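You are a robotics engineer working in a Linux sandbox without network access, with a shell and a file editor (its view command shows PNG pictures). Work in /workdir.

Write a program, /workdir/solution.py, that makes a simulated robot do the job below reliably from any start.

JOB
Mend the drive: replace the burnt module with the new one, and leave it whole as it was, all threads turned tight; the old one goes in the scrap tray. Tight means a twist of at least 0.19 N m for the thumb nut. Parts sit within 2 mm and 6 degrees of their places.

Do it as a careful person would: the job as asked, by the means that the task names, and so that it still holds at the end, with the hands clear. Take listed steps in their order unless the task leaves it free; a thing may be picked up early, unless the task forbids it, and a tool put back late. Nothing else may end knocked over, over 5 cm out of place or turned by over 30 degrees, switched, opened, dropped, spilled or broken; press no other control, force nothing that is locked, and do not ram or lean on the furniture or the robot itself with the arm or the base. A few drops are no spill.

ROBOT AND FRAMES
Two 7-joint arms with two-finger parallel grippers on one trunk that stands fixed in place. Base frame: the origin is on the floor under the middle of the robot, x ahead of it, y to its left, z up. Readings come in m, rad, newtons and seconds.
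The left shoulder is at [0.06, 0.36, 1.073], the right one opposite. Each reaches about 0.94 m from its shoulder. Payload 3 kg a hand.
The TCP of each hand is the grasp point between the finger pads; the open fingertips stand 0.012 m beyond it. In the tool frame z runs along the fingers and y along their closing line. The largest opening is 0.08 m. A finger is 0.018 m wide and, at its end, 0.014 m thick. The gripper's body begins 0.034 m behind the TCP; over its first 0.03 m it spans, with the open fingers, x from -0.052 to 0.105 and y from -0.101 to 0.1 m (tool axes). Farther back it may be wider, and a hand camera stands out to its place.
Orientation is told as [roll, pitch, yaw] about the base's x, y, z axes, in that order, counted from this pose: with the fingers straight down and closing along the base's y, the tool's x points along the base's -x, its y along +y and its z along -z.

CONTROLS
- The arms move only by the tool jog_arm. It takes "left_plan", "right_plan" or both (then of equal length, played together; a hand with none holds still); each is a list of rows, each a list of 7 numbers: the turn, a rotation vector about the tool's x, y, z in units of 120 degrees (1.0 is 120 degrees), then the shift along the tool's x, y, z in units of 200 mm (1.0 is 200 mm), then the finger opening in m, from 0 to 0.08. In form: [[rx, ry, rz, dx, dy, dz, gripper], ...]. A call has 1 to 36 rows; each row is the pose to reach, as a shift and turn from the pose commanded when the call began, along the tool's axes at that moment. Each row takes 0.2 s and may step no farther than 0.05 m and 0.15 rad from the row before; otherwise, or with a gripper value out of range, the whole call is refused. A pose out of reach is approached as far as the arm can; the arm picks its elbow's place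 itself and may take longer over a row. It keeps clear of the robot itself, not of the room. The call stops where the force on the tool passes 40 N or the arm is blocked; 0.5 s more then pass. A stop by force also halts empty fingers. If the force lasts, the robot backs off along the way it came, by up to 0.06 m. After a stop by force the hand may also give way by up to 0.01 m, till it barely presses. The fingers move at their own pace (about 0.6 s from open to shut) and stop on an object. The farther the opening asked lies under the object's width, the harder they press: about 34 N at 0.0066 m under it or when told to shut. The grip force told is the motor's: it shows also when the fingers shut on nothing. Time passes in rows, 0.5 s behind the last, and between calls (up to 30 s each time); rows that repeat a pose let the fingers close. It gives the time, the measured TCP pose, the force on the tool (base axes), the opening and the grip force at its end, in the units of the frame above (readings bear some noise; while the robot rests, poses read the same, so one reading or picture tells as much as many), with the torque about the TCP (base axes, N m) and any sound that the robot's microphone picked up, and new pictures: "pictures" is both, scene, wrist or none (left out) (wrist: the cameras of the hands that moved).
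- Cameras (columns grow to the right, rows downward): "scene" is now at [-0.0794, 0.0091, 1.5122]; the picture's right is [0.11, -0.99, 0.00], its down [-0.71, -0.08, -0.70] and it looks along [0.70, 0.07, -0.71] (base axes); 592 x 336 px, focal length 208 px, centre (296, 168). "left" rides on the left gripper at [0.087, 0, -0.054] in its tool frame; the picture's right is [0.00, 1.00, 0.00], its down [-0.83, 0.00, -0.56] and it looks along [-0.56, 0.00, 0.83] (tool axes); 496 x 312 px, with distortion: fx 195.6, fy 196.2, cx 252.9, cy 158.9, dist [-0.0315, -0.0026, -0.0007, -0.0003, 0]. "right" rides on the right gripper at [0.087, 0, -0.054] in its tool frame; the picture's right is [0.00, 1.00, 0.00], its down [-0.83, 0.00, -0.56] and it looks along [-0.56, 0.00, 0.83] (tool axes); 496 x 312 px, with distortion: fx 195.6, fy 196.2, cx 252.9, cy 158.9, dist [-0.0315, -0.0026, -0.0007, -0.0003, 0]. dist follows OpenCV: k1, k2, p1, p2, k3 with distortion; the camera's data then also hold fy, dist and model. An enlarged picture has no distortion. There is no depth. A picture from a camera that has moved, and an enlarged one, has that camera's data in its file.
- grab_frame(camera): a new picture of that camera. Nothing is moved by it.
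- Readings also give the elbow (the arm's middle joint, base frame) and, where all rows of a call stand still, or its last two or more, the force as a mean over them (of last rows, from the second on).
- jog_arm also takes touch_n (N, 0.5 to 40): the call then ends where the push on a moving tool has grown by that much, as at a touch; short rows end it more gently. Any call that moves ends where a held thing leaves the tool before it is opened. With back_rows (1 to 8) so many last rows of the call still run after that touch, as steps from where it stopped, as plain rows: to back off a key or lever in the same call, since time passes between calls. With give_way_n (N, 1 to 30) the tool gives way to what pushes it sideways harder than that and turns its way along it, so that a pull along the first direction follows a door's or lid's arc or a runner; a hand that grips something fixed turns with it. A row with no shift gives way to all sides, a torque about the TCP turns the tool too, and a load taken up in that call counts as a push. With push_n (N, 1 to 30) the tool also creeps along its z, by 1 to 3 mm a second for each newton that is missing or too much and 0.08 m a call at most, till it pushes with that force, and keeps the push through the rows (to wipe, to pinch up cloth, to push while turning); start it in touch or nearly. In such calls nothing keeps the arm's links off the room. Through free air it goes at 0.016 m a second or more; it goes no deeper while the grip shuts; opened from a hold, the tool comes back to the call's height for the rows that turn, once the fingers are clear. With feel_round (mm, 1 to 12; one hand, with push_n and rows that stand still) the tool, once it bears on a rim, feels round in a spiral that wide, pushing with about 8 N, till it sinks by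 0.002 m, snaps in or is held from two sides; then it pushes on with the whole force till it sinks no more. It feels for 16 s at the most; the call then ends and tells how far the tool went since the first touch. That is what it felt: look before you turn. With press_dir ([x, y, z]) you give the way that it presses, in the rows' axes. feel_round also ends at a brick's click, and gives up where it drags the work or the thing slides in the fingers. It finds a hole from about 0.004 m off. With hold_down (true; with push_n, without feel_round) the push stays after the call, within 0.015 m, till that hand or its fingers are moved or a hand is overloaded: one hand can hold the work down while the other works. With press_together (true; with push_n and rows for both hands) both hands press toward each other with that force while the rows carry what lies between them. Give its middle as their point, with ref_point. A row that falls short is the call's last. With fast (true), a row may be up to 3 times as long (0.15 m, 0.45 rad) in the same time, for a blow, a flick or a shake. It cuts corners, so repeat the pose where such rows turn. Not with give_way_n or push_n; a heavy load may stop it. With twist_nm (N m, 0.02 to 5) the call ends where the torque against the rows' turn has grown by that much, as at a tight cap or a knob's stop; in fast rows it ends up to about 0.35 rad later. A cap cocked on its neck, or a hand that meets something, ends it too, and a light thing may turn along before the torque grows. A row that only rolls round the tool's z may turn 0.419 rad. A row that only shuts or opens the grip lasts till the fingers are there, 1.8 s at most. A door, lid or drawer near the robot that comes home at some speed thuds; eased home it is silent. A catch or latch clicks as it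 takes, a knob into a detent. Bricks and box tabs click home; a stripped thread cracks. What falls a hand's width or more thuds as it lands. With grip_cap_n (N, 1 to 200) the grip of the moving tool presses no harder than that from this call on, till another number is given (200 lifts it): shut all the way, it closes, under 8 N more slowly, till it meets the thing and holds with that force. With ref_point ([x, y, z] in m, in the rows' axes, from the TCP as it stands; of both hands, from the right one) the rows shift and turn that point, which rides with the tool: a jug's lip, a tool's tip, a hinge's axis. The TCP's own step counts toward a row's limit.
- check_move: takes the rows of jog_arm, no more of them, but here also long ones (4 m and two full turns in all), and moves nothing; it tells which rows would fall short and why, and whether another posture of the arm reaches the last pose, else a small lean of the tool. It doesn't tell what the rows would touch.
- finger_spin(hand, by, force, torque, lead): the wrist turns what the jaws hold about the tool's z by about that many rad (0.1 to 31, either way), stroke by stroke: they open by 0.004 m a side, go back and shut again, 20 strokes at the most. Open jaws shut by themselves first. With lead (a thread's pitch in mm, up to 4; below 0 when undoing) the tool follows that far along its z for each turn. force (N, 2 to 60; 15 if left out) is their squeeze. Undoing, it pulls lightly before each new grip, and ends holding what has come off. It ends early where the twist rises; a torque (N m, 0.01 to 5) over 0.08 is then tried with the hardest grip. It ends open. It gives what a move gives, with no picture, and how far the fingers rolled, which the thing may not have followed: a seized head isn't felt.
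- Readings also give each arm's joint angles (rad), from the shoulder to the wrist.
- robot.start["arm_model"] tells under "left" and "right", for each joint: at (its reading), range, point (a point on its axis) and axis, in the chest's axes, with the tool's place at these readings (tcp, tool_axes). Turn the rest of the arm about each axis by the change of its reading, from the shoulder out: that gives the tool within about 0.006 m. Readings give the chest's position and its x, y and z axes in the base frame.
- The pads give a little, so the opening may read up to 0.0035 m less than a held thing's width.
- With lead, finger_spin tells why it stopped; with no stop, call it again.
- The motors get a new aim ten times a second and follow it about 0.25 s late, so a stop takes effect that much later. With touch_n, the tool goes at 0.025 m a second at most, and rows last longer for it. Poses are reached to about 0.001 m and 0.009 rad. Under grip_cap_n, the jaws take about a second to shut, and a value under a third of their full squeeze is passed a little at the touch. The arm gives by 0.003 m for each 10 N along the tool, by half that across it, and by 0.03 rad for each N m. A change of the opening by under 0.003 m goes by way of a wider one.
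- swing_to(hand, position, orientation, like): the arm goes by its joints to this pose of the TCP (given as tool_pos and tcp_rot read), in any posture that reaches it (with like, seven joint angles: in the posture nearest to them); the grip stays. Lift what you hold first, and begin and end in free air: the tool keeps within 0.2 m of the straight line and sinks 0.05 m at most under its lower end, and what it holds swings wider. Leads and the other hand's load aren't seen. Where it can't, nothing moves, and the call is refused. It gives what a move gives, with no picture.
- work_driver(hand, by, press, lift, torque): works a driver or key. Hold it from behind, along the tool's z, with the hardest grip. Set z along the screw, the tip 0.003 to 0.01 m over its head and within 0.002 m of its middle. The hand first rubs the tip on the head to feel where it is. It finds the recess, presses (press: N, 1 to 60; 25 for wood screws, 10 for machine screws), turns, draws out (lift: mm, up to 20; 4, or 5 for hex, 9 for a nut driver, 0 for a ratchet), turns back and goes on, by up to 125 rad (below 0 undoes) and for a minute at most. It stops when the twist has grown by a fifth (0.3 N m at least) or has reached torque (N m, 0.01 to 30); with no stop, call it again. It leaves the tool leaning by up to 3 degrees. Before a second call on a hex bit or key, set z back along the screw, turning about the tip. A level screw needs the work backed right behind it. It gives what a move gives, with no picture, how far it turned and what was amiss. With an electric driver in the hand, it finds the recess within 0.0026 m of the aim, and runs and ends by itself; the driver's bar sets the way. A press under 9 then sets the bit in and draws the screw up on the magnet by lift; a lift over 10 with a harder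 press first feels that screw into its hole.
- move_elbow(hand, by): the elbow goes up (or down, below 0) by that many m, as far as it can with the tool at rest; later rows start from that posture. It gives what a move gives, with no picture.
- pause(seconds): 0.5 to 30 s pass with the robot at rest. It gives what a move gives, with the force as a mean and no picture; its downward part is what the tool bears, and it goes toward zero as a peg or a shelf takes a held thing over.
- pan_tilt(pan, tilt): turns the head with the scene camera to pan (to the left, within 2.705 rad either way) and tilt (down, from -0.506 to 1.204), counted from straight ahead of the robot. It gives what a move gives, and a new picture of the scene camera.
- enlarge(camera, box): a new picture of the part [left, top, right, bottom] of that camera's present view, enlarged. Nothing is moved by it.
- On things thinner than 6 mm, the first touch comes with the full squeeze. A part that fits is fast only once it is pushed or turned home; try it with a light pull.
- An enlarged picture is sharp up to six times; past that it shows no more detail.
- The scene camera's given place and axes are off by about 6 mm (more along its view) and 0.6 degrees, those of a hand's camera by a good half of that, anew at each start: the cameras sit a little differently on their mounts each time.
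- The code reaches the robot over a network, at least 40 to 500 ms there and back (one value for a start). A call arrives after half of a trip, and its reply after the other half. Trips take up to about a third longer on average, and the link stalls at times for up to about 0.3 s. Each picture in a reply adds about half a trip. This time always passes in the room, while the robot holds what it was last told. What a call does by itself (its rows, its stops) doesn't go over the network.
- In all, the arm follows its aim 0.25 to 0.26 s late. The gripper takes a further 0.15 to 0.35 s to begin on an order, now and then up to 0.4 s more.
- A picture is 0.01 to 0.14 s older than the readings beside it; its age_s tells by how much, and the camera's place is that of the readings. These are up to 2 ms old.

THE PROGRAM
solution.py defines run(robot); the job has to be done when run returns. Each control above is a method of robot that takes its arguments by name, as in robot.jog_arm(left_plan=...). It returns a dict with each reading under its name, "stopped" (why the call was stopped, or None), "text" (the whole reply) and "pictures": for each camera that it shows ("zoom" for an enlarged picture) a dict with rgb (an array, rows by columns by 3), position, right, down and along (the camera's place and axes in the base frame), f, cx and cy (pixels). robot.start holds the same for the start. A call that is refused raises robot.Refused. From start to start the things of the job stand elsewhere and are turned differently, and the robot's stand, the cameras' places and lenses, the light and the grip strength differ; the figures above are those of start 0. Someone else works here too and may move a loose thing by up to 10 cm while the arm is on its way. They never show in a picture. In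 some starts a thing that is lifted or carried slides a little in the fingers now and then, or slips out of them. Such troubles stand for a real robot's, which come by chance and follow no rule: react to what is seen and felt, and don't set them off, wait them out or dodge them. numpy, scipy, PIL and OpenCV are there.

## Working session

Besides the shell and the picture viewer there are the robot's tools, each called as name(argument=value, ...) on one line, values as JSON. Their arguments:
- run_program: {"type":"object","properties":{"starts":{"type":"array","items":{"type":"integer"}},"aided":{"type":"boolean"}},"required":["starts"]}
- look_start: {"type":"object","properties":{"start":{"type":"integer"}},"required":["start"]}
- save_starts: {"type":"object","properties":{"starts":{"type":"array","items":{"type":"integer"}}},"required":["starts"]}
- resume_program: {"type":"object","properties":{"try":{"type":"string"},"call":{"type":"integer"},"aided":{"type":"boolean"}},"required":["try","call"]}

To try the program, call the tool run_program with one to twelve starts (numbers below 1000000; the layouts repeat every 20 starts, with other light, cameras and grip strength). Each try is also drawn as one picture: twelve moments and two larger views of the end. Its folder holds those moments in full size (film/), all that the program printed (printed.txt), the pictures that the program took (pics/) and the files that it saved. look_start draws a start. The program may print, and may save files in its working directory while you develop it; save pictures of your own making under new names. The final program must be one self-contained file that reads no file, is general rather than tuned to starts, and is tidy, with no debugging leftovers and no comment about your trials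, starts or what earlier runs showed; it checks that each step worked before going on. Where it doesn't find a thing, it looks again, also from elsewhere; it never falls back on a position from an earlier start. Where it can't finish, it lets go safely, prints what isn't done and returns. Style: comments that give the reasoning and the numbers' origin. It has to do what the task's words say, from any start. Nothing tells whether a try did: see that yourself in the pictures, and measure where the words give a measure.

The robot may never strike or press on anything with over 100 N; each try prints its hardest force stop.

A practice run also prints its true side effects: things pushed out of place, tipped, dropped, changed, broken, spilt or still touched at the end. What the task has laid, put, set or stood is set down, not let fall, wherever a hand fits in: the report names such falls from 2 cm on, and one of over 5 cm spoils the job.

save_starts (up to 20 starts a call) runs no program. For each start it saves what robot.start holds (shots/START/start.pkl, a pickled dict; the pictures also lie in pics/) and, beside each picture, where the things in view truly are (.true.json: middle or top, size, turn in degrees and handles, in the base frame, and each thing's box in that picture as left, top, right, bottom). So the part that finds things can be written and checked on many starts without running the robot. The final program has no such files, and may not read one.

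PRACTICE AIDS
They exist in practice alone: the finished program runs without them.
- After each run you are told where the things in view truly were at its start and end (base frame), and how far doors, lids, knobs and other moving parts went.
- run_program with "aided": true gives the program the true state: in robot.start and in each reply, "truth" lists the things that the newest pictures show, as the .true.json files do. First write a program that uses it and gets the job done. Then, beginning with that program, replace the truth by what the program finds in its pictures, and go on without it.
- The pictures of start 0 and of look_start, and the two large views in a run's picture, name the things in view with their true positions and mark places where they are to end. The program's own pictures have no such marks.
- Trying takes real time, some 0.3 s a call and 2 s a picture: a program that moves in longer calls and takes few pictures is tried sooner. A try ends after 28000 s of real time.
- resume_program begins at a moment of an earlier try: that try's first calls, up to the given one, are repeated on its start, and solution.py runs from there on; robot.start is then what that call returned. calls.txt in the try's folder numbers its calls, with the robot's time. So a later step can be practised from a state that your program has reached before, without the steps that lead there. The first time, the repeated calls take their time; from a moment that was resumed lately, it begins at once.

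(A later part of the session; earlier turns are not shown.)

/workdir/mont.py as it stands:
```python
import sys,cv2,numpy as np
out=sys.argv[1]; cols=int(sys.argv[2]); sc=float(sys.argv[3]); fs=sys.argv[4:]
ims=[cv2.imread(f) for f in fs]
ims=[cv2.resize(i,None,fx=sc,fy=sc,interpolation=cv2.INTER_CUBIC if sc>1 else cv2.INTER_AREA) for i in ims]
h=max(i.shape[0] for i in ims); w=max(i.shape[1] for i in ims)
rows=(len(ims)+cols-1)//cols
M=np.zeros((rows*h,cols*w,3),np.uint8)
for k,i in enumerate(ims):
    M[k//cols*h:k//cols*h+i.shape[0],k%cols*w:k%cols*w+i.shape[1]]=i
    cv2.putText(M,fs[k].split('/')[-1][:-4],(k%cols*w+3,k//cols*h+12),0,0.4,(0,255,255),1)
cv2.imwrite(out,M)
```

run_program(starts=[0,2,3,4,5,6,8,9,14,15,17,19], aided=true)

```text
start 0: the program ran to its end; ended at 11 s after 7 calls; force stops 0; side effects: none; picture: runs/006_start0/film.png
truly, at the start (base frame, m): motor drive middle [0.812, 0.095, 0.787], turned -140.0 degrees; new module middle [0.564, -0.011, 0.755], turned -38.0 degrees; drive heat sink middle [0.812, 0.094, 0.786], turned -140.0 degrees; drive fan middle [0.812, 0.094, 0.805], turned -140.0 degrees; finger guard middle [0.812, 0.095, 0.818], turned -140.0 degrees; thumb nut middle [0.84, 0.118, 0.83], turned -140.0 degrees; thumb nut middle [0.785, 0.071, 0.83], turned -140.0 degrees; scrap tray top [0.672, -0.05, 0.744], turned -135.0 degrees; spares plate middle [0.564, -0.011, 0.744], turned -128.0 degrees; scrap tray middle [0.672, -0.05, 0.752], turned -135.0 degrees
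truly, at the end (base frame, m): motor drive middle [0.812, 0.095, 0.787], turned -140.0 degrees; new module middle [0.564, -0.011, 0.755], turned -38.0 degrees; drive heat sink middle [0.812, 0.094, 0.786], turned -140.0 degrees; drive fan middle [0.812, 0.094, 0.805], turned -140.0 degrees; finger guard middle [0.812, 0.095, 0.818], turned -140.0 degrees; thumb nut middle [0.84, 0.118, 0.83], turned -140.0 degrees; thumb nut middle [0.785, 0.071, 0.83], turned -140.0 degrees; scrap tray top [0.672, -0.05, 0.744], turned -135.0 degrees; motor drive leaflet middle [0.923, -0.061, 0.873], turned -136.0 degrees; scrap tray middle [0.672, -0.05, 0.752], turned -135.0 degrees; spares plate middle [0.564, -0.011, 0.744], turned -128.0 degrees; mini reel middle [1.06, 0.355, 0.793], turned -135.0 degrees; mini reel middle [1.084, 0.379, 0.793], turned -135.0 degrees; placer nozzle middle [1.009, 0.442, 0.769], turned -135.0 degrees; reel stand middle [1.074, 0.413, 0.751], turned -135.0 degrees; mini reel middle [1.108, 0.403, 0.793], turned -135.0 degrees
real 1797910091.2781503
 t 2.4 cmd [0.692 0.115 1.06 ] pos [0.6911, 0.1149, 1.0608] rot [0.002, 0.0, -0.499] F [0.5, -0.6, -0.3] T [-0.02, 0.0, 0.0] gap 0.0801 0.0 stop None
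[{'name': 'motor drive leaflet', 'centre': [0.923, -0.061, 0.873], 'size': [0.42, 0.193, 0.265], 'yaw': -136.0, 'tilt': 0, 'foot_top_z': [0.74, 1.005]}]
 t 4.4 cmd [0.812 0.095 0.937] pos [0.8114, 0.0948, 0.9377] rot [-0.003, 0.003, -0.3] F [0.0, 0.3, 0.4] T [0.0, 0.01, 0.03] gap 0.0801 0.1 stop None
 t 7.4 cmd [0.812 0.095 0.877] pos [0.8124, 0.0952, 0.8769] rot [0.002, 0.005, -1.876] F [0.0, 0.8, 0.5] T [0.0, -0.01, 0.01] gap 0.0801 0.0 stop None
 t 10.4 cmd [0.812 0.095 0.907] pos [0.8119, 0.0953, 0.9074] rot [-0.002, 0.004, 2.841] F [-1.1, 0.5, -0.1] T [0.01, -0.03, 0.02] gap 0.0801 0.2 stop None
real 1797910105.1658916

start 2: the program ran to its end; ended at 12 s after 7 calls; force stops 0; side effects: none; picture: runs/006_start2/film.png
truly, at the start (base frame, m): motor drive middle [0.66, 0.194, 0.787], turned -119.0 degrees; new module middle [0.415, 0.03, 0.755], turned -27.0 degrees; drive heat sink middle [0.66, 0.193, 0.786], turned -119.0 degrees; drive fan middle [0.66, 0.193, 0.805], turned -119.0 degrees; finger guard middle [0.66, 0.194, 0.818], turned -119.0 degrees; thumb nut middle [0.677, 0.225, 0.83], turned -119.0 degrees; thumb nut middle [0.643, 0.162, 0.83], turned -119.0 degrees; scrap tray top [0.53, -0.049, 0.744], turned -135.0 degrees; spares plate middle [0.415, 0.03, 0.744], turned -117.0 degrees; scrap tray middle [0.53, -0.049, 0.752], turned -135.0 degrees
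truly, at the end (base frame, m): motor drive middle [0.66, 0.194, 0.787], turned -119.0 degrees; new module middle [0.415, 0.03, 0.755], turned -27.0 degrees; drive heat sink middle [0.66, 0.193, 0.786], turned -119.0 degrees; drive fan middle [0.66, 0.193, 0.805], turned -119.0 degrees; finger guard middle [0.66, 0.194, 0.818], turned -119.0 degrees; thumb nut middle [0.677, 0.225, 0.83], turned -119.0 degrees; thumb nut middle [0.643, 0.162, 0.83], turned -119.0 degrees; scrap tray top [0.53, -0.049, 0.744], turned -135.0 degrees; motor drive leaflet middle [0.814, -0.012, 0.873], turned -136.0 degrees; scrap tray middle [0.53, -0.049, 0.752], turned -135.0 degrees; mini reel middle [0.919, 0.356, 0.793], turned -135.0 degrees; spares plate middle [0.415, 0.03, 0.744], turned -117.0 degrees; placer nozzle middle [0.868, 0.442, 0.769], turned -135.0 degrees; mini reel middle [0.943, 0.38, 0.793], turned -135.0 degrees; reel stand middle [0.933, 0.414, 0.751], turned -135.0 degrees; mini reel middle [0.967, 0.404, 0.793], turned -135.0 degrees
real 1797910023.124287
 t 2.6 cmd [0.54  0.214 1.06 ] pos [0.54, 0.2124, 1.0614] rot [0.002, 0.003, -0.503] F [-0.5, 0.2, 0.5] T [-0.04, -0.04, 0.01] gap 0.0802 0.0 stop None
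[{'name': 'motor drive leaflet', 'centre': [0.814, -0.012, 0.873], 'size': [0.42, 0.193, 0.265], 'yaw': -136.0, 'tilt': 0, 'foot_top_z': [0.74, 1.005]}]
 t 4.7 cmd [0.66  0.194 0.937] pos [0.6593, 0.1938, 0.9366] rot [-0.002, 0.0, -0.302] F [-0.8, 0.5, 0.4] T [0.0, -0.05, -0.03] gap 0.0802 0.1 stop None
 t 8.0 cmd [0.66  0.194 0.877] pos [0.6602, 0.194, 0.8779] rot [0.002, 0.0, -1.874] F [-0.1, -0.1, -0.1] T [0.03, 0.01, 0.01] gap 0.0802 0.1 stop None
 t 11.3 cmd [0.66  0.194 0.907] pos [0.6602, 0.1939, 0.9069] rot [-0.002, -0.002, 2.841] F [-0.5, 0.2, 0.5] T [0.0, 0.0, -0.03] gap 0.0802 0.0 stop None
real 1797910037.7745657

start 3: the program ran to its end; ended at 10 s after 7 calls; force stops 0; side effects: none; picture: runs/006_start3/film.png
truly, at the start (base frame, m): motor drive middle [0.768, 0.138, 0.787], turned -129.0 degrees; new module middle [0.445, 0.008, 0.755], turned -60.0 degrees; drive heat sink middle [0.768, 0.138, 0.786], turned -129.0 degrees; drive fan middle [0.768, 0.138, 0.805], turned -129.0 degrees; finger guard middle [0.768, 0.138, 0.818], turned -129.0 degrees; thumb nut middle [0.791, 0.166, 0.83], turned -129.0 degrees; thumb nut middle [0.746, 0.11, 0.83], turned -129.0 degrees; scrap tray top [0.558, -0.093, 0.744], turned 166.0 degrees; scrap tray middle [0.558, -0.093, 0.752], turned 166.0 degrees; spares plate middle [0.445, 0.008, 0.744], turned -150.0 degrees; motor drive leaflet middle [0.798, -0.119, 0.873], turned -135.0 degrees
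truly, at the end (base frame, m): motor drive middle [0.768, 0.138, 0.787], turned -129.0 degrees; new module middle [0.445, 0.008, 0.755], turned -60.0 degrees; drive heat sink middle [0.768, 0.138, 0.786], turned -129.0 degrees; drive fan middle [0.768, 0.138, 0.805], turned -129.0 degrees; finger guard middle [0.768, 0.138, 0.818], turned -129.0 degrees; thumb nut middle [0.791, 0.166, 0.83], turned -129.0 degrees; thumb nut middle [0.746, 0.11, 0.83], turned -129.0 degrees; scrap tray top [0.558, -0.093, 0.744], turned 166.0 degrees; mini reel middle [0.919, 0.285, 0.793], turned -135.0 degrees; motor drive leaflet middle [0.798, -0.119, 0.873], turned -135.0 degrees; mini reel middle [0.943, 0.309, 0.793], turned -135.0 degrees; placer nozzle middle [0.868, 0.371, 0.769], turned -135.0 degrees; mini reel middle [0.967, 0.333, 0.793], turned -135.0 degrees; reel stand middle [0.933, 0.343, 0.751], turned -135.0 degrees; placer nozzle middle [0.904, 0.408, 0.769], turned -135.0 degrees; mini reel middle [0.991, 0.357, 0.793], turned -135.0 degrees
real 1797910057.0231767
 t 2.4 cmd [0.648 0.158 1.06 ] pos [0.6487, 0.1606, 1.0593] rot [0.002, 0.0, -0.5] F [-0.3, -0.7, 0.6] T [0.02, -0.01, 0.03] gap 0.08 0.1 stop None
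[{'name': 'motor drive leaflet', 'centre': [0.798, -0.119, 0.873], 'size': [0.42, 0.193, 0.265], 'yaw': -135.0, 'tilt': 0, 'foot_top_z': [0.74, 1.005]}]
 t 4.0 cmd [0.768 0.138 0.937] pos [0.7647, 0.1373, 0.9387] rot [-0.002, 0.0, -0.3] F [-0.6, 0.0, 0.7] T [-0.02, -0.05, -0.01] gap 0.08 0.1 stop None
 t 6.9 cmd [0.768 0.138 0.877] pos [0.7668, 0.1384, 0.8772] rot [0.0, 0.0, -1.873] F [0.9, -0.1, 0.3] T [0.0, 0.02, 0.02] gap 0.08 0.0 stop None
 t 9.8 cmd [0.768 0.138 0.907] pos [0.7679, 0.1379, 0.9068] rot [-0.006, 0.001, 2.838] F [0.0, 0.0, 0.6] T [0.01, 0.0, 0.02] gap 0.08 0.1 stop None
real 1797910070.2428768

start 4: the program ran to its end; ended at 13 s after 7 calls; force stops 0; side effects: none; picture: runs/006_start4/film.png
truly, at the start (base frame, m): motor drive middle [0.663, 0.245, 0.787], turned -129.0 degrees; new module middle [0.35, 0.107, 0.755], turned -57.0 degrees; drive heat sink middle [0.663, 0.245, 0.786], turned -129.0 degrees; drive fan middle [0.663, 0.245, 0.805], turned -129.0 degrees; finger guard middle [0.663, 0.245, 0.818], turned -129.0 degrees; thumb nut middle [0.686, 0.273, 0.83], turned -129.0 degrees; thumb nut middle [0.64, 0.217, 0.83], turned -129.0 degrees; scrap tray top [0.575, -0.011, 0.744], turned -77.0 degrees; spares plate middle [0.35, 0.107, 0.744], turned -147.0 degrees; scrap tray middle [0.575, -0.011, 0.752], turned -77.0 degrees
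truly, at the end (base frame, m): motor drive middle [0.663, 0.245, 0.787], turned -129.0 degrees; new module middle [0.35, 0.107, 0.755], turned -57.0 degrees; drive heat sink middle [0.663, 0.245, 0.786], turned -129.0 degrees; drive fan middle [0.663, 0.245, 0.805], turned -129.0 degrees; finger guard middle [0.663, 0.245, 0.818], turned -129.0 degrees; thumb nut middle [0.686, 0.273, 0.83], turned -129.0 degrees; thumb nut middle [0.64, 0.217, 0.83], turned -129.0 degrees; scrap tray top [0.575, -0.011, 0.744], turned -77.0 degrees; mini reel middle [0.919, 0.355, 0.793], turned -135.0 degrees; scrap tray middle [0.575, -0.011, 0.752], turned -77.0 degrees; placer nozzle middle [0.868, 0.442, 0.769], turned -135.0 degrees; motor drive leaflet middle [0.798, -0.049, 0.873], turned -135.0 degrees; mini reel middle [0.943, 0.379, 0.793], turned -135.0 degrees; reel stand middle [0.933, 0.413, 0.751], turned -135.0 degrees; mini reel middle [0.967, 0.403, 0.793], turned -135.0 degrees; placer nozzle middle [0.904, 0.479, 0.769], turned -135.0 degrees
real 1797910057.0463538
 t 3.4 cmd [0.543 0.265 1.06 ] pos [0.5446, 0.2649, 1.0608] rot [0.002, 0.002, -0.499] F [0.0, -0.3, -0.2] T [0.0, 0.0, 0.04] gap 0.0803 0.0 stop None
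[]
 t 5.5 cmd [0.663 0.245 0.937] pos [0.6631, 0.2451, 0.9376] rot [0.002, 0.002, -0.304] F [-0.3, 0.3, 0.2] T [0.02, 0.02, -0.05] gap 0.0803 0.0 stop None
 t 8.9 cmd [0.663 0.245 0.877] pos [0.6634, 0.2455, 0.8767] rot [-0.003, 0.003, -1.873] F [-0.4, -0.4, 0.1] T [0.0, -0.03, 0.05] gap 0.0803 0.2 stop None
 t 12.3 cmd [0.663 0.245 0.907] pos [0.6628, 0.2446, 0.907] rot [-0.003, 0.004, 2.84] F [-0.1, -1.2, 0.4] T [0.0, 0.02, 0.01] gap 0.0803 0.1 stop None
real 1797910071.9840267

start 5: the program ran to its end; ended at 12 s after 7 calls; force stops 0; side effects: none; picture: runs/006_start5/film.png
truly, at the start (base frame, m): motor drive middle [0.745, 0.137, 0.787], turned -90.0 degrees; new module middle [0.505, -0.022, 0.755], turned -41.0 degrees; drive heat sink middle [0.745, 0.137, 0.786], turned -90.0 degrees; drive fan middle [0.745, 0.137, 0.805], turned -90.0 degrees; finger guard middle [0.745, 0.137, 0.818], turned -90.0 degrees; thumb nut middle [0.745, 0.173, 0.83], turned -90.0 degrees; thumb nut middle [0.745, 0.101, 0.83], turned -90.0 degrees; scrap tray top [0.601, -0.12, 0.744], turned -135.0 degrees; scrap tray middle [0.601, -0.12, 0.752], turned -135.0 degrees; spares plate middle [0.505, -0.022, 0.744], turned -131.0 degrees; motor drive leaflet middle [0.874, -0.086, 0.873], turned -134.0 degrees
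truly, at the end (base frame, m): motor drive middle [0.745, 0.137, 0.787], turned -90.0 degrees; new module middle [0.505, -0.022, 0.755], turned -41.0 degrees; drive heat sink middle [0.745, 0.137, 0.786], turned -90.0 degrees; drive fan middle [0.745, 0.137, 0.805], turned -90.0 degrees; finger guard middle [0.745, 0.137, 0.818], turned -90.0 degrees; thumb nut middle [0.745, 0.173, 0.83], turned -90.0 degrees; thumb nut middle [0.745, 0.101, 0.83], turned -90.0 degrees; scrap tray top [0.601, -0.12, 0.744], turned -135.0 degrees; motor drive leaflet middle [0.874, -0.086, 0.873], turned -134.0 degrees; mini reel middle [0.989, 0.285, 0.793], turned -135.0 degrees; spares plate middle [0.505, -0.022, 0.744], turned -131.0 degrees; placer nozzle middle [0.938, 0.371, 0.769], turned -135.0 degrees; scrap tray middle [0.601, -0.12, 0.752], turned -135.0 degrees; mini reel middle [1.013, 0.309, 0.793], turned -135.0 degrees; reel stand middle [1.003, 0.343, 0.751], turned -135.0 degrees; mini reel middle [1.037, 0.333, 0.793], turned -135.0 degrees
real 1797910058.8668056
 t 2.3 cmd [0.625 0.157 1.06 ] pos [0.6247, 0.1577, 1.0595] rot [0.0, 0.005, -0.501] F [-0.3, -0.6, 0.0] T [-0.02, -0.02, 0.02] gap 0.0801 0.1 stop None
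[{'name': 'motor drive leaflet', 'centre': [0.874, -0.086, 0.873], 'size': [0.42, 0.193, 0.265], 'yaw': -134.0, 'tilt': 0, 'foot_top_z': [0.74, 1.005]}]
 t 4.8 cmd [0.745 0.137 0.937] pos [0.7442, 0.1384, 0.9364] rot [0.004, 0.002, -0.302] F [-0.5, 0.6, -0.4] T [0.0, 0.02, 0.01] gap 0.0801 0.2 stop None
 t 8.2 cmd [0.745 0.137 0.877] pos [0.7449, 0.1366, 0.8765] rot [-0.002, 0.003, -1.873] F [-0.3, -0.6, 0.4] T [0.02, -0.04, 0.02] gap 0.0801 0.0 stop None
 t 11.8 cmd [0.745 0.137 0.907] pos [0.7451, 0.1369, 0.9072] rot [0.0, 0.0, 2.834] F [-0.4, 1.0, 0.6] T [0.03, -0.01, 0.02] gap 0.0801 0.0 stop None
real 1797910073.7136502

start 6: the program ran to its end; ended at 11 s after 7 calls; force stops 0; side effects: none; picture: runs/006_start6/film.png
truly, at the start (base frame, m): motor drive middle [0.667, 0.054, 0.787], turned -160.0 degrees; new module middle [0.523, -0.071, 0.755], turned -32.0 degrees; drive heat sink middle [0.667, 0.054, 0.786], turned -160.0 degrees; drive fan middle [0.667, 0.054, 0.805], turned -160.0 degrees; finger guard middle [0.667, 0.054, 0.818], turned -160.0 degrees; thumb nut middle [0.701, 0.066, 0.83], turned -160.0 degrees; thumb nut middle [0.633, 0.041, 0.83], turned -160.0 degrees; scrap tray top [0.601, -0.191, 0.744], turned -135.0 degrees; scrap tray middle [0.601, -0.191, 0.752], turned -135.0 degrees; spares plate middle [0.523, -0.071, 0.744], turned -122.0 degrees; motor drive leaflet middle [0.88, -0.172, 0.873], turned -137.0 degrees
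truly, at the end (base frame, m): motor drive middle [0.667, 0.054, 0.787], turned -160.0 degrees; new module middle [0.523, -0.071, 0.755], turned -32.0 degrees; drive heat sink middle [0.667, 0.054, 0.786], turned -160.0 degrees; drive fan middle [0.667, 0.054, 0.805], turned -160.0 degrees; finger guard middle [0.667, 0.054, 0.818], turned -160.0 degrees; thumb nut middle [0.701, 0.066, 0.83], turned -160.0 degrees; thumb nut middle [0.633, 0.041, 0.83], turned -160.0 degrees; scrap tray top [0.601, -0.191, 0.744], turned -135.0 degrees; spares plate middle [0.523, -0.071, 0.744], turned -122.0 degrees; scrap tray middle [0.601, -0.191, 0.752], turned -135.0 degrees; motor drive leaflet middle [0.88, -0.172, 0.873], turned -137.0 degrees; mini reel middle [0.989, 0.214, 0.793], turned -135.0 degrees; placer nozzle middle [0.938, 0.3, 0.769], turned -135.0 degrees; mini reel middle [1.013, 0.238, 0.793], turned -135.0 degrees; reel stand middle [1.003, 0.272, 0.751], turned -135.0 degrees; mini reel middle [1.037, 0.262, 0.793], turned -135.0 degrees
real 1797910094.2976677
 t 2.2 cmd [0.547 0.074 1.06 ] pos [0.547, 0.0735, 1.0616] rot [-0.002, -0.002, -0.497] F [0.8, 0.4, 0.1] T [0.01, -0.01, -0.03] gap 0.0799 0.1 stop None
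[]
 t 4.2 cmd [0.667 0.054 0.937] pos [0.6662, 0.0522, 0.9364] rot [0.002, 0.0, -0.304] F [0.4, -0.9, 1.9] T [0.02, -0.03, 0.03] gap 0.0799 0.0 stop None
 t 7.4 cmd [0.667 0.054 0.877] pos [0.667, 0.0534, 0.877] rot [0.0, 0.004, -1.878] F [0.5, 0.7, -0.6] T [-0.01, 0.03, -0.01] gap 0.0799 0.0 stop None
 t 10.7 cmd [0.667 0.054 0.907] pos [0.6667, 0.0544, 0.9069] rot [0.0, -0.003, 2.838] F [0.1, -0.1, 0.7] T [-0.02, 0.0, -0.01] gap 0.0799 0.1 stop None
real 1797910107.9246922

start 8: the program ran to its end; ended at 14 s after 7 calls; force stops 0; side effects: none; picture: runs/006_start8/film.png
truly, at the start (base frame, m): motor drive middle [0.77, 0.065, 0.787], turned -123.0 degrees; new module middle [0.488, -0.151, 0.755], turned -44.0 degrees; drive heat sink middle [0.77, 0.065, 0.786], turned -123.0 degrees; drive fan middle [0.77, 0.065, 0.805], turned -123.0 degrees; finger guard middle [0.77, 0.065, 0.818], turned -123.0 degrees; thumb nut middle [0.79, 0.095, 0.83], turned -123.0 degrees; thumb nut middle [0.75, 0.035, 0.83], turned -123.0 degrees; burnt module middle [0.77, 0.065, 0.767], turned -123.0 degrees; scrap tray top [0.614, -0.188, 0.744], turned 66.0 degrees; scrap tray middle [0.614, -0.188, 0.752], turned 66.0 degrees; spares plate middle [0.488, -0.151, 0.744], turned -134.0 degrees; motor drive leaflet middle [0.833, -0.226, 0.873], turned -135.0 degrees
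truly, at the end (base frame, m): motor drive middle [0.77, 0.065, 0.787], turned -123.0 degrees; new module middle [0.488, -0.151, 0.755], turned -44.0 degrees; drive heat sink middle [0.77, 0.065, 0.786], turned -123.0 degrees; drive fan middle [0.77, 0.065, 0.805], turned -123.0 degrees; finger guard middle [0.77, 0.065, 0.818], turned -123.0 degrees; thumb nut middle [0.79, 0.095, 0.83], turned -123.0 degrees; thumb nut middle [0.75, 0.035, 0.83], turned -123.0 degrees; scrap tray top [0.614, -0.188, 0.744], turned 66.0 degrees; mini reel middle [0.954, 0.179, 0.793], turned -135.0 degrees; mini reel middle [0.978, 0.203, 0.793], turned -135.0 degrees; placer nozzle middle [0.903, 0.265, 0.769], turned -135.0 degrees; motor drive leaflet middle [0.833, -0.226, 0.873], turned -135.0 degrees; reel stand middle [0.968, 0.237, 0.751], turned -135.0 degrees; mini reel middle [1.002, 0.227, 0.793], turned -135.0 degrees; placer nozzle middle [0.94, 0.302, 0.769], turned -135.0 degrees; mini reel middle [1.026, 0.251, 0.793], turned -135.0 degrees
real 1797910022.9344997
 t 2.4 cmd [0.65  0.085 1.06 ] pos [0.6509, 0.0868, 1.0595] rot [0.0, 0.004, -0.503] F [0.8, -0.3, -0.1] T [0.01, 0.03, -0.02] gap 0.0801 0.1 stop None
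[{'name': 'motor drive leaflet', 'centre': [0.833, -0.226, 0.873], 'size': [0.42, 0.193, 0.265], 'yaw': -135.0, 'tilt': 0, 'foot_top_z': [0.74, 1.005]}]
 t 5.0 cmd [0.77  0.065 0.937] pos [0.7694, 0.066, 0.9367] rot [0.003, 0.002, -0.302] F [0.4, -0.4, 1.0] T [-0.04, 0.01, 0.01] gap 0.0801 0.0 stop None
 t 8.8 cmd [0.77  0.065 0.877] pos [0.7701, 0.0652, 0.8767] rot [0.0, 0.0, -1.873] F [-0.4, -0.7, -0.5] T [0.0, -0.02, 0.02] gap 0.0801 0.1 stop None
 t 12.7 cmd [0.77  0.065 0.907] pos [0.7693, 0.0653, 0.9076] rot [0.0, 0.003, 2.841] F [0.2, 0.2, -0.4] T [0.02, -0.02, 0.04] gap 0.0801 0.0 stop None
real 1797910038.5841916

start 9: the program ran to its end; ended at 10 s after 7 calls; force stops 0; side effects: none; picture: runs/006_start9/film.png
truly, at the start (base frame, m): motor drive middle [0.703, 0.079, 0.787], turned -150.0 degrees; new module middle [0.437, -0.018, 0.755], turned -57.0 degrees; drive heat sink middle [0.703, 0.079, 0.786], turned -150.0 degrees; drive fan middle [0.703, 0.079, 0.805], turned -150.0 degrees; finger guard middle [0.703, 0.079, 0.818], turned -150.0 degrees; thumb nut middle [0.734, 0.097, 0.83], turned -150.0 degrees; thumb nut middle [0.672, 0.06, 0.83], turned -150.0 degrees; scrap tray top [0.546, -0.086, 0.744], turned 171.0 degrees; motor drive leaflet middle [0.747, -0.146, 0.873], turned -135.0 degrees; scrap tray middle [0.546, -0.086, 0.752], turned 171.0 degrees; placer nozzle middle [0.868, 0.371, 0.769], turned -135.0 degrees; mini reel middle [0.919, 0.285, 0.793], turned -135.0 degrees; spares plate middle [0.437, -0.018, 0.744], turned -147.0 degrees; mini reel middle [0.943, 0.309, 0.793], turned -135.0 degrees; placer nozzle middle [0.904, 0.408, 0.769], turned -135.0 degrees; reel stand middle [0.933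, 0.343, 0.751], turned -135.0 degrees
truly, at the end (base frame, m): motor drive middle [0.703, 0.079, 0.787], turned -150.0 degrees; new module middle [0.437, -0.018, 0.755], turned -57.0 degrees; drive heat sink middle [0.703, 0.079, 0.786], turned -150.0 degrees; drive fan middle [0.703, 0.079, 0.805], turned -150.0 degrees; finger guard middle [0.703, 0.079, 0.818], turned -150.0 degrees; thumb nut middle [0.734, 0.097, 0.83], turned -150.0 degrees; thumb nut middle [0.672, 0.06, 0.83], turned -150.0 degrees; scrap tray top [0.546, -0.086, 0.744], turned 171.0 degrees; motor drive leaflet middle [0.747, -0.146, 0.873], turned -135.0 degrees; scrap tray middle [0.546, -0.086, 0.752], turned 171.0 degrees; mini reel middle [0.919, 0.285, 0.793], turned -135.0 degrees; spares plate middle [0.437, -0.018, 0.744], turned -147.0 degrees; mini reel middle [0.943, 0.309, 0.793], turned -135.0 degrees; placer nozzle middle [0.868, 0.371, 0.769], turned -135.0 degrees; reel stand middle [0.933, 0.343, 0.751], turned -135.0 degrees; mini reel middle [0.967, 0.333, 0.793], turned -135.0 degrees
real 1797910055.7570338
 t 2.2 cmd [0.583 0.099 1.06 ] pos [0.586, 0.0994, 1.0595] rot [0.0, 0.0, -0.501] F [0.1, 0.3, 0.3] T [-0.01, 0.0, 0.01] gap 0.08 0.1 stop None
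[{'name': 'motor drive leaflet', 'centre': [0.747, -0.146, 0.873], 'size': [0.42, 0.193, 0.265], 'yaw': -135.0, 'tilt': 0, 'foot_top_z': [0.74, 1.005]}]
 t 4.1 cmd [0.703 0.079 0.937] pos [0.7021, 0.0776, 0.9396] rot [-0.005, 0.001, -0.3] F [0.2, 0.2, 0.6] T [0.02, 0.0, 0.01] gap 0.08 0.1 stop None
 t 7.1 cmd [0.703 0.079 0.877] pos [0.7032, 0.0786, 0.8763] rot [0.0, 0.003, -1.874] F [0.5, -0.4, 0.3] T [0.05, 0.02, 0.01] gap 0.08 0.0 stop None
 t 10.2 cmd [0.703 0.079 0.907] pos [0.7026, 0.0807, 0.907] rot [0.0, -0.004, 2.836] F [-0.9, 0.6, 0.7] T [-0.05, -0.01, 0.01] gap 0.08 0.0 stop None
real 1797910068.5293505

start 14: the program ran to its end; ended at 12 s after 7 calls; force stops 0; side effects: none; picture: runs/006_start14/film.png
truly, at the start (base frame, m): motor drive middle [0.765, 0.198, 0.787], turned -125.0 degrees; new module middle [0.481, 0.014, 0.755], turned -54.0 degrees; drive heat sink middle [0.765, 0.198, 0.786], turned -125.0 degrees; drive fan middle [0.765, 0.198, 0.805], turned -125.0 degrees; finger guard middle [0.765, 0.198, 0.818], turned -125.0 degrees; thumb nut middle [0.786, 0.227, 0.83], turned -125.0 degrees; thumb nut middle [0.745, 0.168, 0.83], turned -125.0 degrees; scrap tray top [0.677, -0.028, 0.744], turned -62.0 degrees; spares plate middle [0.481, 0.014, 0.744], turned -144.0 degrees; scrap tray middle [0.677, -0.028, 0.752], turned -62.0 degrees
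truly, at the end (base frame, m): motor drive middle [0.765, 0.198, 0.787], turned -125.0 degrees; new module middle [0.481, 0.014, 0.755], turned -54.0 degrees; drive heat sink middle [0.765, 0.198, 0.786], turned -125.0 degrees; drive fan middle [0.765, 0.198, 0.805], turned -125.0 degrees; finger guard middle [0.765, 0.198, 0.818], turned -125.0 degrees; thumb nut middle [0.786, 0.227, 0.83], turned -125.0 degrees; thumb nut middle [0.745, 0.168, 0.83], turned -125.0 degrees; scrap tray top [0.677, -0.028, 0.744], turned -62.0 degrees; mini reel middle [0.989, 0.285, 0.793], turned -135.0 degrees; placer nozzle middle [0.938, 0.371, 0.769], turned -135.0 degrees; scrap tray middle [0.677, -0.028, 0.752], turned -62.0 degrees; mini reel middle [1.013, 0.309, 0.793], turned -135.0 degrees; reel stand middle [1.003, 0.343, 0.751], turned -135.0 degrees; mini reel middle [1.037, 0.333, 0.793], turned -135.0 degrees; placer nozzle middle [0.975, 0.408, 0.769], turned -135.0 degrees; motor drive leaflet middle [0.86, -0.12, 0.873], turned -136.0 degrees
real 1797910090.4966521
 t 2.5 cmd [0.645 0.218 1.06 ] pos [0.644, 0.2195, 1.0594] rot [0.002, 0.002, -0.5] F [-0.2, 0.4, -0.2] T [-0.04, 0.02, 0.0] gap 0.0804 0.0 stop None
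[]
 t 4.7 cmd [0.765 0.198 0.937] pos [0.763, 0.1978, 0.9374] rot [-0.002, -0.002, -0.302] F [0.0, 0.5, 1.2] T [0.01, -0.02, -0.02] gap 0.0804 0.0 stop None
 t 8.2 cmd [0.765 0.198 0.877] pos [0.765, 0.1983, 0.8765] rot [-0.002, 0.0, -1.871] F [-0.3, -0.4, 0.3] T [-0.01, 0.01, -0.02] gap 0.0804 0.1 stop None
 t 11.7 cmd [0.765 0.198 0.907] pos [0.7649, 0.1988, 0.9076] rot [-0.002, 0.003, 2.84] F [-1.1, 0.1, 0.3] T [0.03, 0.01, 0.01] gap 0.0804 0.0 stop None
real 1797910105.136505

start 15: the program ran to its end; ended at 15 s after 7 calls; force stops 0; side effects: none; picture: runs/006_start15/film.png
truly, at the start (base frame, m): motor drive middle [0.582, 0.004, 0.787], turned -146.0 degrees; new module middle [0.471, -0.131, 0.755], turned -39.0 degrees; drive heat sink middle [0.582, 0.004, 0.786], turned -146.0 degrees; drive fan middle [0.582, 0.004, 0.805], turned -146.0 degrees; finger guard middle [0.582, 0.004, 0.818], turned -146.0 degrees; thumb nut middle [0.612, 0.025, 0.83], turned -146.0 degrees; thumb nut middle [0.552, -0.016, 0.83], turned -146.0 degrees; scrap tray top [0.55, -0.208, 0.744], turned -111.0 degrees; scrap tray middle [0.55, -0.208, 0.752], turned -111.0 degrees; spares plate middle [0.471, -0.131, 0.744], turned -129.0 degrees
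truly, at the end (base frame, m): motor drive middle [0.582, 0.004, 0.787], turned -146.0 degrees; new module middle [0.471, -0.131, 0.755], turned -39.0 degrees; drive heat sink middle [0.582, 0.004, 0.786], turned -146.0 degrees; drive fan middle [0.582, 0.004, 0.805], turned -146.0 degrees; finger guard middle [0.582, 0.004, 0.818], turned -146.0 degrees; thumb nut middle [0.612, 0.025, 0.83], turned -146.0 degrees; thumb nut middle [0.552, -0.016, 0.83], turned -146.0 degrees; scrap tray top [0.55, -0.208, 0.744], turned -111.0 degrees; spares plate middle [0.471, -0.131, 0.744], turned -129.0 degrees; scrap tray middle [0.55, -0.208, 0.752], turned -111.0 degrees; motor drive leaflet middle [0.891, -0.14, 0.873], turned -132.0 degrees; mini reel middle [0.954, 0.179, 0.793], turned -135.0 degrees; placer nozzle middle [0.903, 0.265, 0.769], turned -135.0 degrees
real 1797910091.8715458
 t 2.7 cmd [0.462 0.024 1.06 ] pos [0.4627, 0.0261, 1.0607] rot [-0.002, -0.002, -0.499] F [0.1, -0.6, -0.2] T [0.02, 0.04, 0.02] gap 0.0799 0.1 stop None
[]
 t 5.9 cmd [0.582 0.004 0.937] pos [0.5841, 0.0046, 0.9377] rot [0.002, -0.002, -0.306] F [0.9, 0.0, -0.2] T [0.0, -0.03, 0.02] gap 0.0799 0.0 stop None
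 t 10.4 cmd [0.582 0.004 0.877] pos [0.5823, 0.0029, 0.8775] rot [-0.003, 0.0, -1.867] F [-0.1, 0.8, 0.4] T [0.0, 0.01, 0.01] gap 0.0799 0.0 stop None
 t 14.3 cmd [0.582 0.004 0.907] pos [0.5822, 0.0041, 0.9075] rot [0.002, 0.005, 2.836] F [0.6, 0.1, -0.6] T [0.01, 0.02, -0.01] gap 0.0799 0.1 stop None
real 1797910107.7978237

start 17: the program ran to its end; ended at 11 s after 7 calls; force stops 0; side effects: none; picture: runs/006_start17/film.png
truly, at the start (base frame, m): motor drive middle [0.681, 0.119, 0.787], turned -80.0 degrees; new module middle [0.448, -0.036, 0.755], turned -42.0 degrees; drive heat sink middle [0.681, 0.119, 0.786], turned -80.0 degrees; drive fan middle [0.681, 0.119, 0.805], turned -80.0 degrees; finger guard middle [0.681, 0.119, 0.818], turned -80.0 degrees; thumb nut middle [0.675, 0.154, 0.83], turned -80.0 degrees; thumb nut middle [0.687, 0.083, 0.83], turned -80.0 degrees; scrap tray top [0.636, -0.156, 0.744], turned -135.0 degrees; scrap tray middle [0.636, -0.156, 0.752], turned -135.0 degrees; spares plate middle [0.448, -0.036, 0.744], turned -132.0 degrees
truly, at the end (base frame, m): motor drive middle [0.681, 0.119, 0.787], turned -80.0 degrees; new module middle [0.448, -0.036, 0.755], turned -42.0 degrees; drive heat sink middle [0.681, 0.119, 0.786], turned -80.0 degrees; drive fan middle [0.681, 0.119, 0.805], turned -80.0 degrees; finger guard middle [0.681, 0.119, 0.818], turned -80.0 degrees; thumb nut middle [0.675, 0.154, 0.83], turned -80.0 degrees; thumb nut middle [0.687, 0.083, 0.83], turned -80.0 degrees; scrap tray top [0.636, -0.156, 0.744], turned -135.0 degrees; motor drive leaflet middle [0.925, -0.021, 0.873], turned -118.0 degrees; scrap tray middle [0.636, -0.156, 0.752], turned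 -135.0 degrees; spares plate middle [0.448, -0.036, 0.744], turned -132.0 degrees; mini reel middle [1.025, 0.249, 0.793], turned -135.0 degrees; placer nozzle middle [0.974, 0.336, 0.769], turned -135.0 degrees; mini reel middle [1.049, 0.273, 0.793], turned -135.0 degrees; reel stand middle [1.039, 0.307, 0.751], turned -135.0 degrees; placer nozzle middle [1.011, 0.372, 0.769], turned -135.0 degrees
real 1797910024.025102
 t 2.2 cmd [0.561 0.139 1.06 ] pos [0.5569, 0.1393, 1.0622] rot [0.002, -0.002, -0.499] F [0.9, -0.7, -0.5] T [0.0, 0.0, 0.02] gap 0.0798 0.0 stop None
[]
 t 4.3 cmd [0.681 0.119 0.937] pos [0.6784, 0.1201, 0.939] rot [0.002, 0.0, -0.302] F [1.0, -0.7, 1.0] T [-0.02, -0.04, 0.01] gap 0.0798 0.0 stop None
 t 7.5 cmd [0.681 0.119 0.877] pos [0.6803, 0.1185, 0.8759] rot [0.0, 0.002, -1.878] F [0.9, 0.3, 0.3] T [0.01, 0.01, -0.01] gap 0.0798 0.0 stop None
 t 10.7 cmd [0.681 0.119 0.907] pos [0.681, 0.12, 0.9069] rot [0.0, -0.002, 2.84] F [0.5, 0.3, 0.0] T [0.03, 0.01, 0.01] gap 0.0798 0.0 stop None
real 1797910038.099168

start 19: the program ran to its end; ended at 12 s after 7 calls; force stops 0; side effects: none; picture: runs/006_start19/film.png
truly, at the start (base frame, m): motor drive middle [0.774, 0.066, 0.787], turned -161.0 degrees; new module middle [0.467, -0.109, 0.755], turned -41.0 degrees; drive heat sink middle [0.774, 0.065, 0.786], turned -161.0 degrees; drive fan middle [0.774, 0.065, 0.805], turned -161.0 degrees; finger guard middle [0.774, 0.066, 0.818], turned -161.0 degrees; thumb nut middle [0.808, 0.077, 0.83], turned -161.0 degrees; thumb nut middle [0.74, 0.054, 0.83], turned -161.0 degrees; scrap tray top [0.701, -0.124, 0.744], turned 22.0 degrees; spares plate middle [0.467, -0.109, 0.744], turned -131.0 degrees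; scrap tray middle [0.701, -0.124, 0.752], turned 22.0 degrees
truly, at the end (base frame, m): motor drive middle [0.774, 0.066, 0.787], turned -161.0 degrees; new module middle [0.467, -0.109, 0.755], turned -41.0 degrees; drive heat sink middle [0.774, 0.065, 0.786], turned -161.0 degrees; drive fan middle [0.774, 0.065, 0.805], turned -161.0 degrees; finger guard middle [0.774, 0.066, 0.818], turned -161.0 degrees; thumb nut middle [0.808, 0.077, 0.83], turned -161.0 degrees; thumb nut middle [0.74, 0.054, 0.83], turned -161.0 degrees; scrap tray top [0.701, -0.124, 0.744], turned 22.0 degrees; mini reel middle [0.989, 0.143, 0.793], turned -135.0 degrees; scrap tray middle [0.701, -0.124, 0.752], turned 22.0 degrees; placer nozzle middle [0.938, 0.23, 0.769], turned -135.0 degrees; mini reel middle [1.013, 0.167, 0.793], turned -135.0 degrees; motor drive leaflet middle [0.909, -0.205, 0.873], turned -132.0 degrees; reel stand middle [1.003, 0.202, 0.751], turned -135.0 degrees; mini reel middle [1.037, 0.192, 0.793], turned -135.0 degrees; placer nozzle middle [0.975, 0.267, 0.769], turned -135.0 degrees
real 1797910023.6327744
 t 2.7 cmd [0.654 0.086 1.06 ] pos [0.6535, 0.0867, 1.0583] rot [0.004, 0.002, -0.499] F [-1.1, 0.2, -0.7] T [0.02, 0.01, 0.02] gap 0.08 0.0 stop None
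[{'name': 'motor drive leaflet', 'centre': [0.909, -0.205, 0.873], 'size': [0.42, 0.193, 0.265], 'yaw': -132.0, 'tilt': 0, 'foot_top_z': [0.74, 1.005]}]
 t 5.3 cmd [0.774 0.066 0.937] pos [0.7746, 0.0671, 0.9371] rot [0.0, 0.0, -0.298] F [0.0, 0.0, 0.5] T [-0.01, -0.04, 0.0] gap 0.08 0.0 stop None
 t 8.3 cmd [0.774 0.066 0.877] pos [0.7741, 0.0655, 0.8781] rot [-0.001, 0.002, -1.878] F [0.5, 0.5, -0.8] T [-0.01, 0.0, -0.02] gap 0.08 0.2 stop None
 t 12.0 cmd [0.774 0.066 0.907] pos [0.7751, 0.0654, 0.9069] rot [0.004, -0.004, 2.842] F [1.0, 0.4, 0.5] T [-0.03, 0.02, -0.01] gap 0.08 0.0 stop None
real 1797910038.4278264
```

```bash
cd /workdir; for d in runs/0{06,07,08,09,10,11,12,13,14,15,16,17}_*; do echo $d $(grep real $d/printed.txt | awk '{printf "%.0f ", $2%10000}'); done
```

```text
runs/006_start0 91 105
runs/006_start14 90 105
runs/006_start15 92 108
runs/006_start17 24 38
runs/006_start19 24 38
runs/006_start2 23 38
runs/006_start3 57 70
runs/006_start4 57 72
runs/006_start5 59 74
runs/006_start6 94 108
runs/006_start8 23 39
runs/006_start9 56 69
runs/007_*
runs/008_*
runs/009_*
runs/010_*
runs/011_*
runs/012_*
runs/013_*
runs/014_*
runs/015_*
runs/016_*
runs/017_*grep: runs/007_*/printed.txt: No such file or directory
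grep: runs/008_*/printed.txt: No such file or directory
grep: runs/009_*/printed.txt: No such file or directory
grep: runs/010_*/printed.txt: No such file or directory
grep: runs/011_*/printed.txt: No such file or directory
grep: runs/012_*/printed.txt: No such file or directory
grep: runs/013_*/printed.txt: No such file or directory
grep: runs/014_*/printed.txt: No such file or directory
grep: runs/015_*/printed.txt: No such file or directory
grep: runs/016_*/printed.txt: No such file or directory
grep: runs/017_*/printed.txt: No such file or directory
```

```bash
cd /workdir; python3 -c "
import pickle,numpy as np
np.set_printoptions(suppress=True)
exec(open('dev/lib0.py').read())
for s in [0,2,3]:
    for i in range(3):
        c=pickle.load(open(f'runs/006_start{s}/cal{i}.pkl','rb')); p=c['extra']['p'];R=c['extra']['R']
        print(s,i,np.round(R.T@(c['position']-p),4),np.round(R.T@c['right'],4),np.round(R.T@c['along'],4),c['f'],c['cx'],c['cy'],c['age_s'],c['rgb'].shape)
"
python3 mont.py v/a.png 3 1.2 runs/006_start{0,2,3,4,5,6,8,9,14,15,17,19}/sur_l.png;  python3 mont.py v/b.png 3 1.2 runs/006_start{0,9,15,17}/cal?.png
```

```text
0 0 [ 0.0871  0.0001 -0.0535] [-0.0011  1.      0.0002] [-0.5619 -0.0007  0.8272] 341.8 246.5 223.3 0.023 (312, 496, 3)
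0 1 [ 0.0865 -0.0001 -0.0534] [0.0015 1.     0.0013] [-0.5625 -0.0003  0.8267] 344.1 248.5 172.5 0.017 (312, 496, 3)
0 2 [ 0.0863  0.0001 -0.0536] [-0.0002  1.     -0.0008] [-0.5633  0.0005  0.8263] 342.2 246.5 202.5 0.035 (312, 496, 3)
2 0 [ 0.0859 -0.0004 -0.0511] [-0.0011  1.     -0.0012] [-0.5623  0.0004  0.8269] 341.8 246.5 223.3 0.026 (312, 496, 3)
2 1 [ 0.0856 -0.0006 -0.0515] [0.0025 1.     0.0009] [-0.5628  0.0006  0.8266] 342.7 248.5 175.3 0.049 (312, 496, 3)
2 2 [ 0.085   0.0001 -0.0514] [ 0.0009  1.     -0.0016] [-0.5616  0.0018  0.8273] 341.4 247.5 202.4 0.026 (312, 496, 3)
3 0 [ 0.0869 -0.0007 -0.0535] [0.0003 1.     0.0002] [-0.5632  0.      0.8263] 342.0 244.6 221.5 0.044 (312, 496, 3)
3 1 [ 0.0865 -0.0001 -0.0534] [0.0026 1.0001 0.0006] [-0.5634  0.001   0.8262] 343.9 244.6 174.4 0.037 (312, 496, 3)
3 2 [ 0.0865  0.0005 -0.0535] [ 0.0013  1.     -0.0021] [-0.5622  0.0025  0.8269] 342.2 246.5 202.5 0.037 (312, 496, 3)
```

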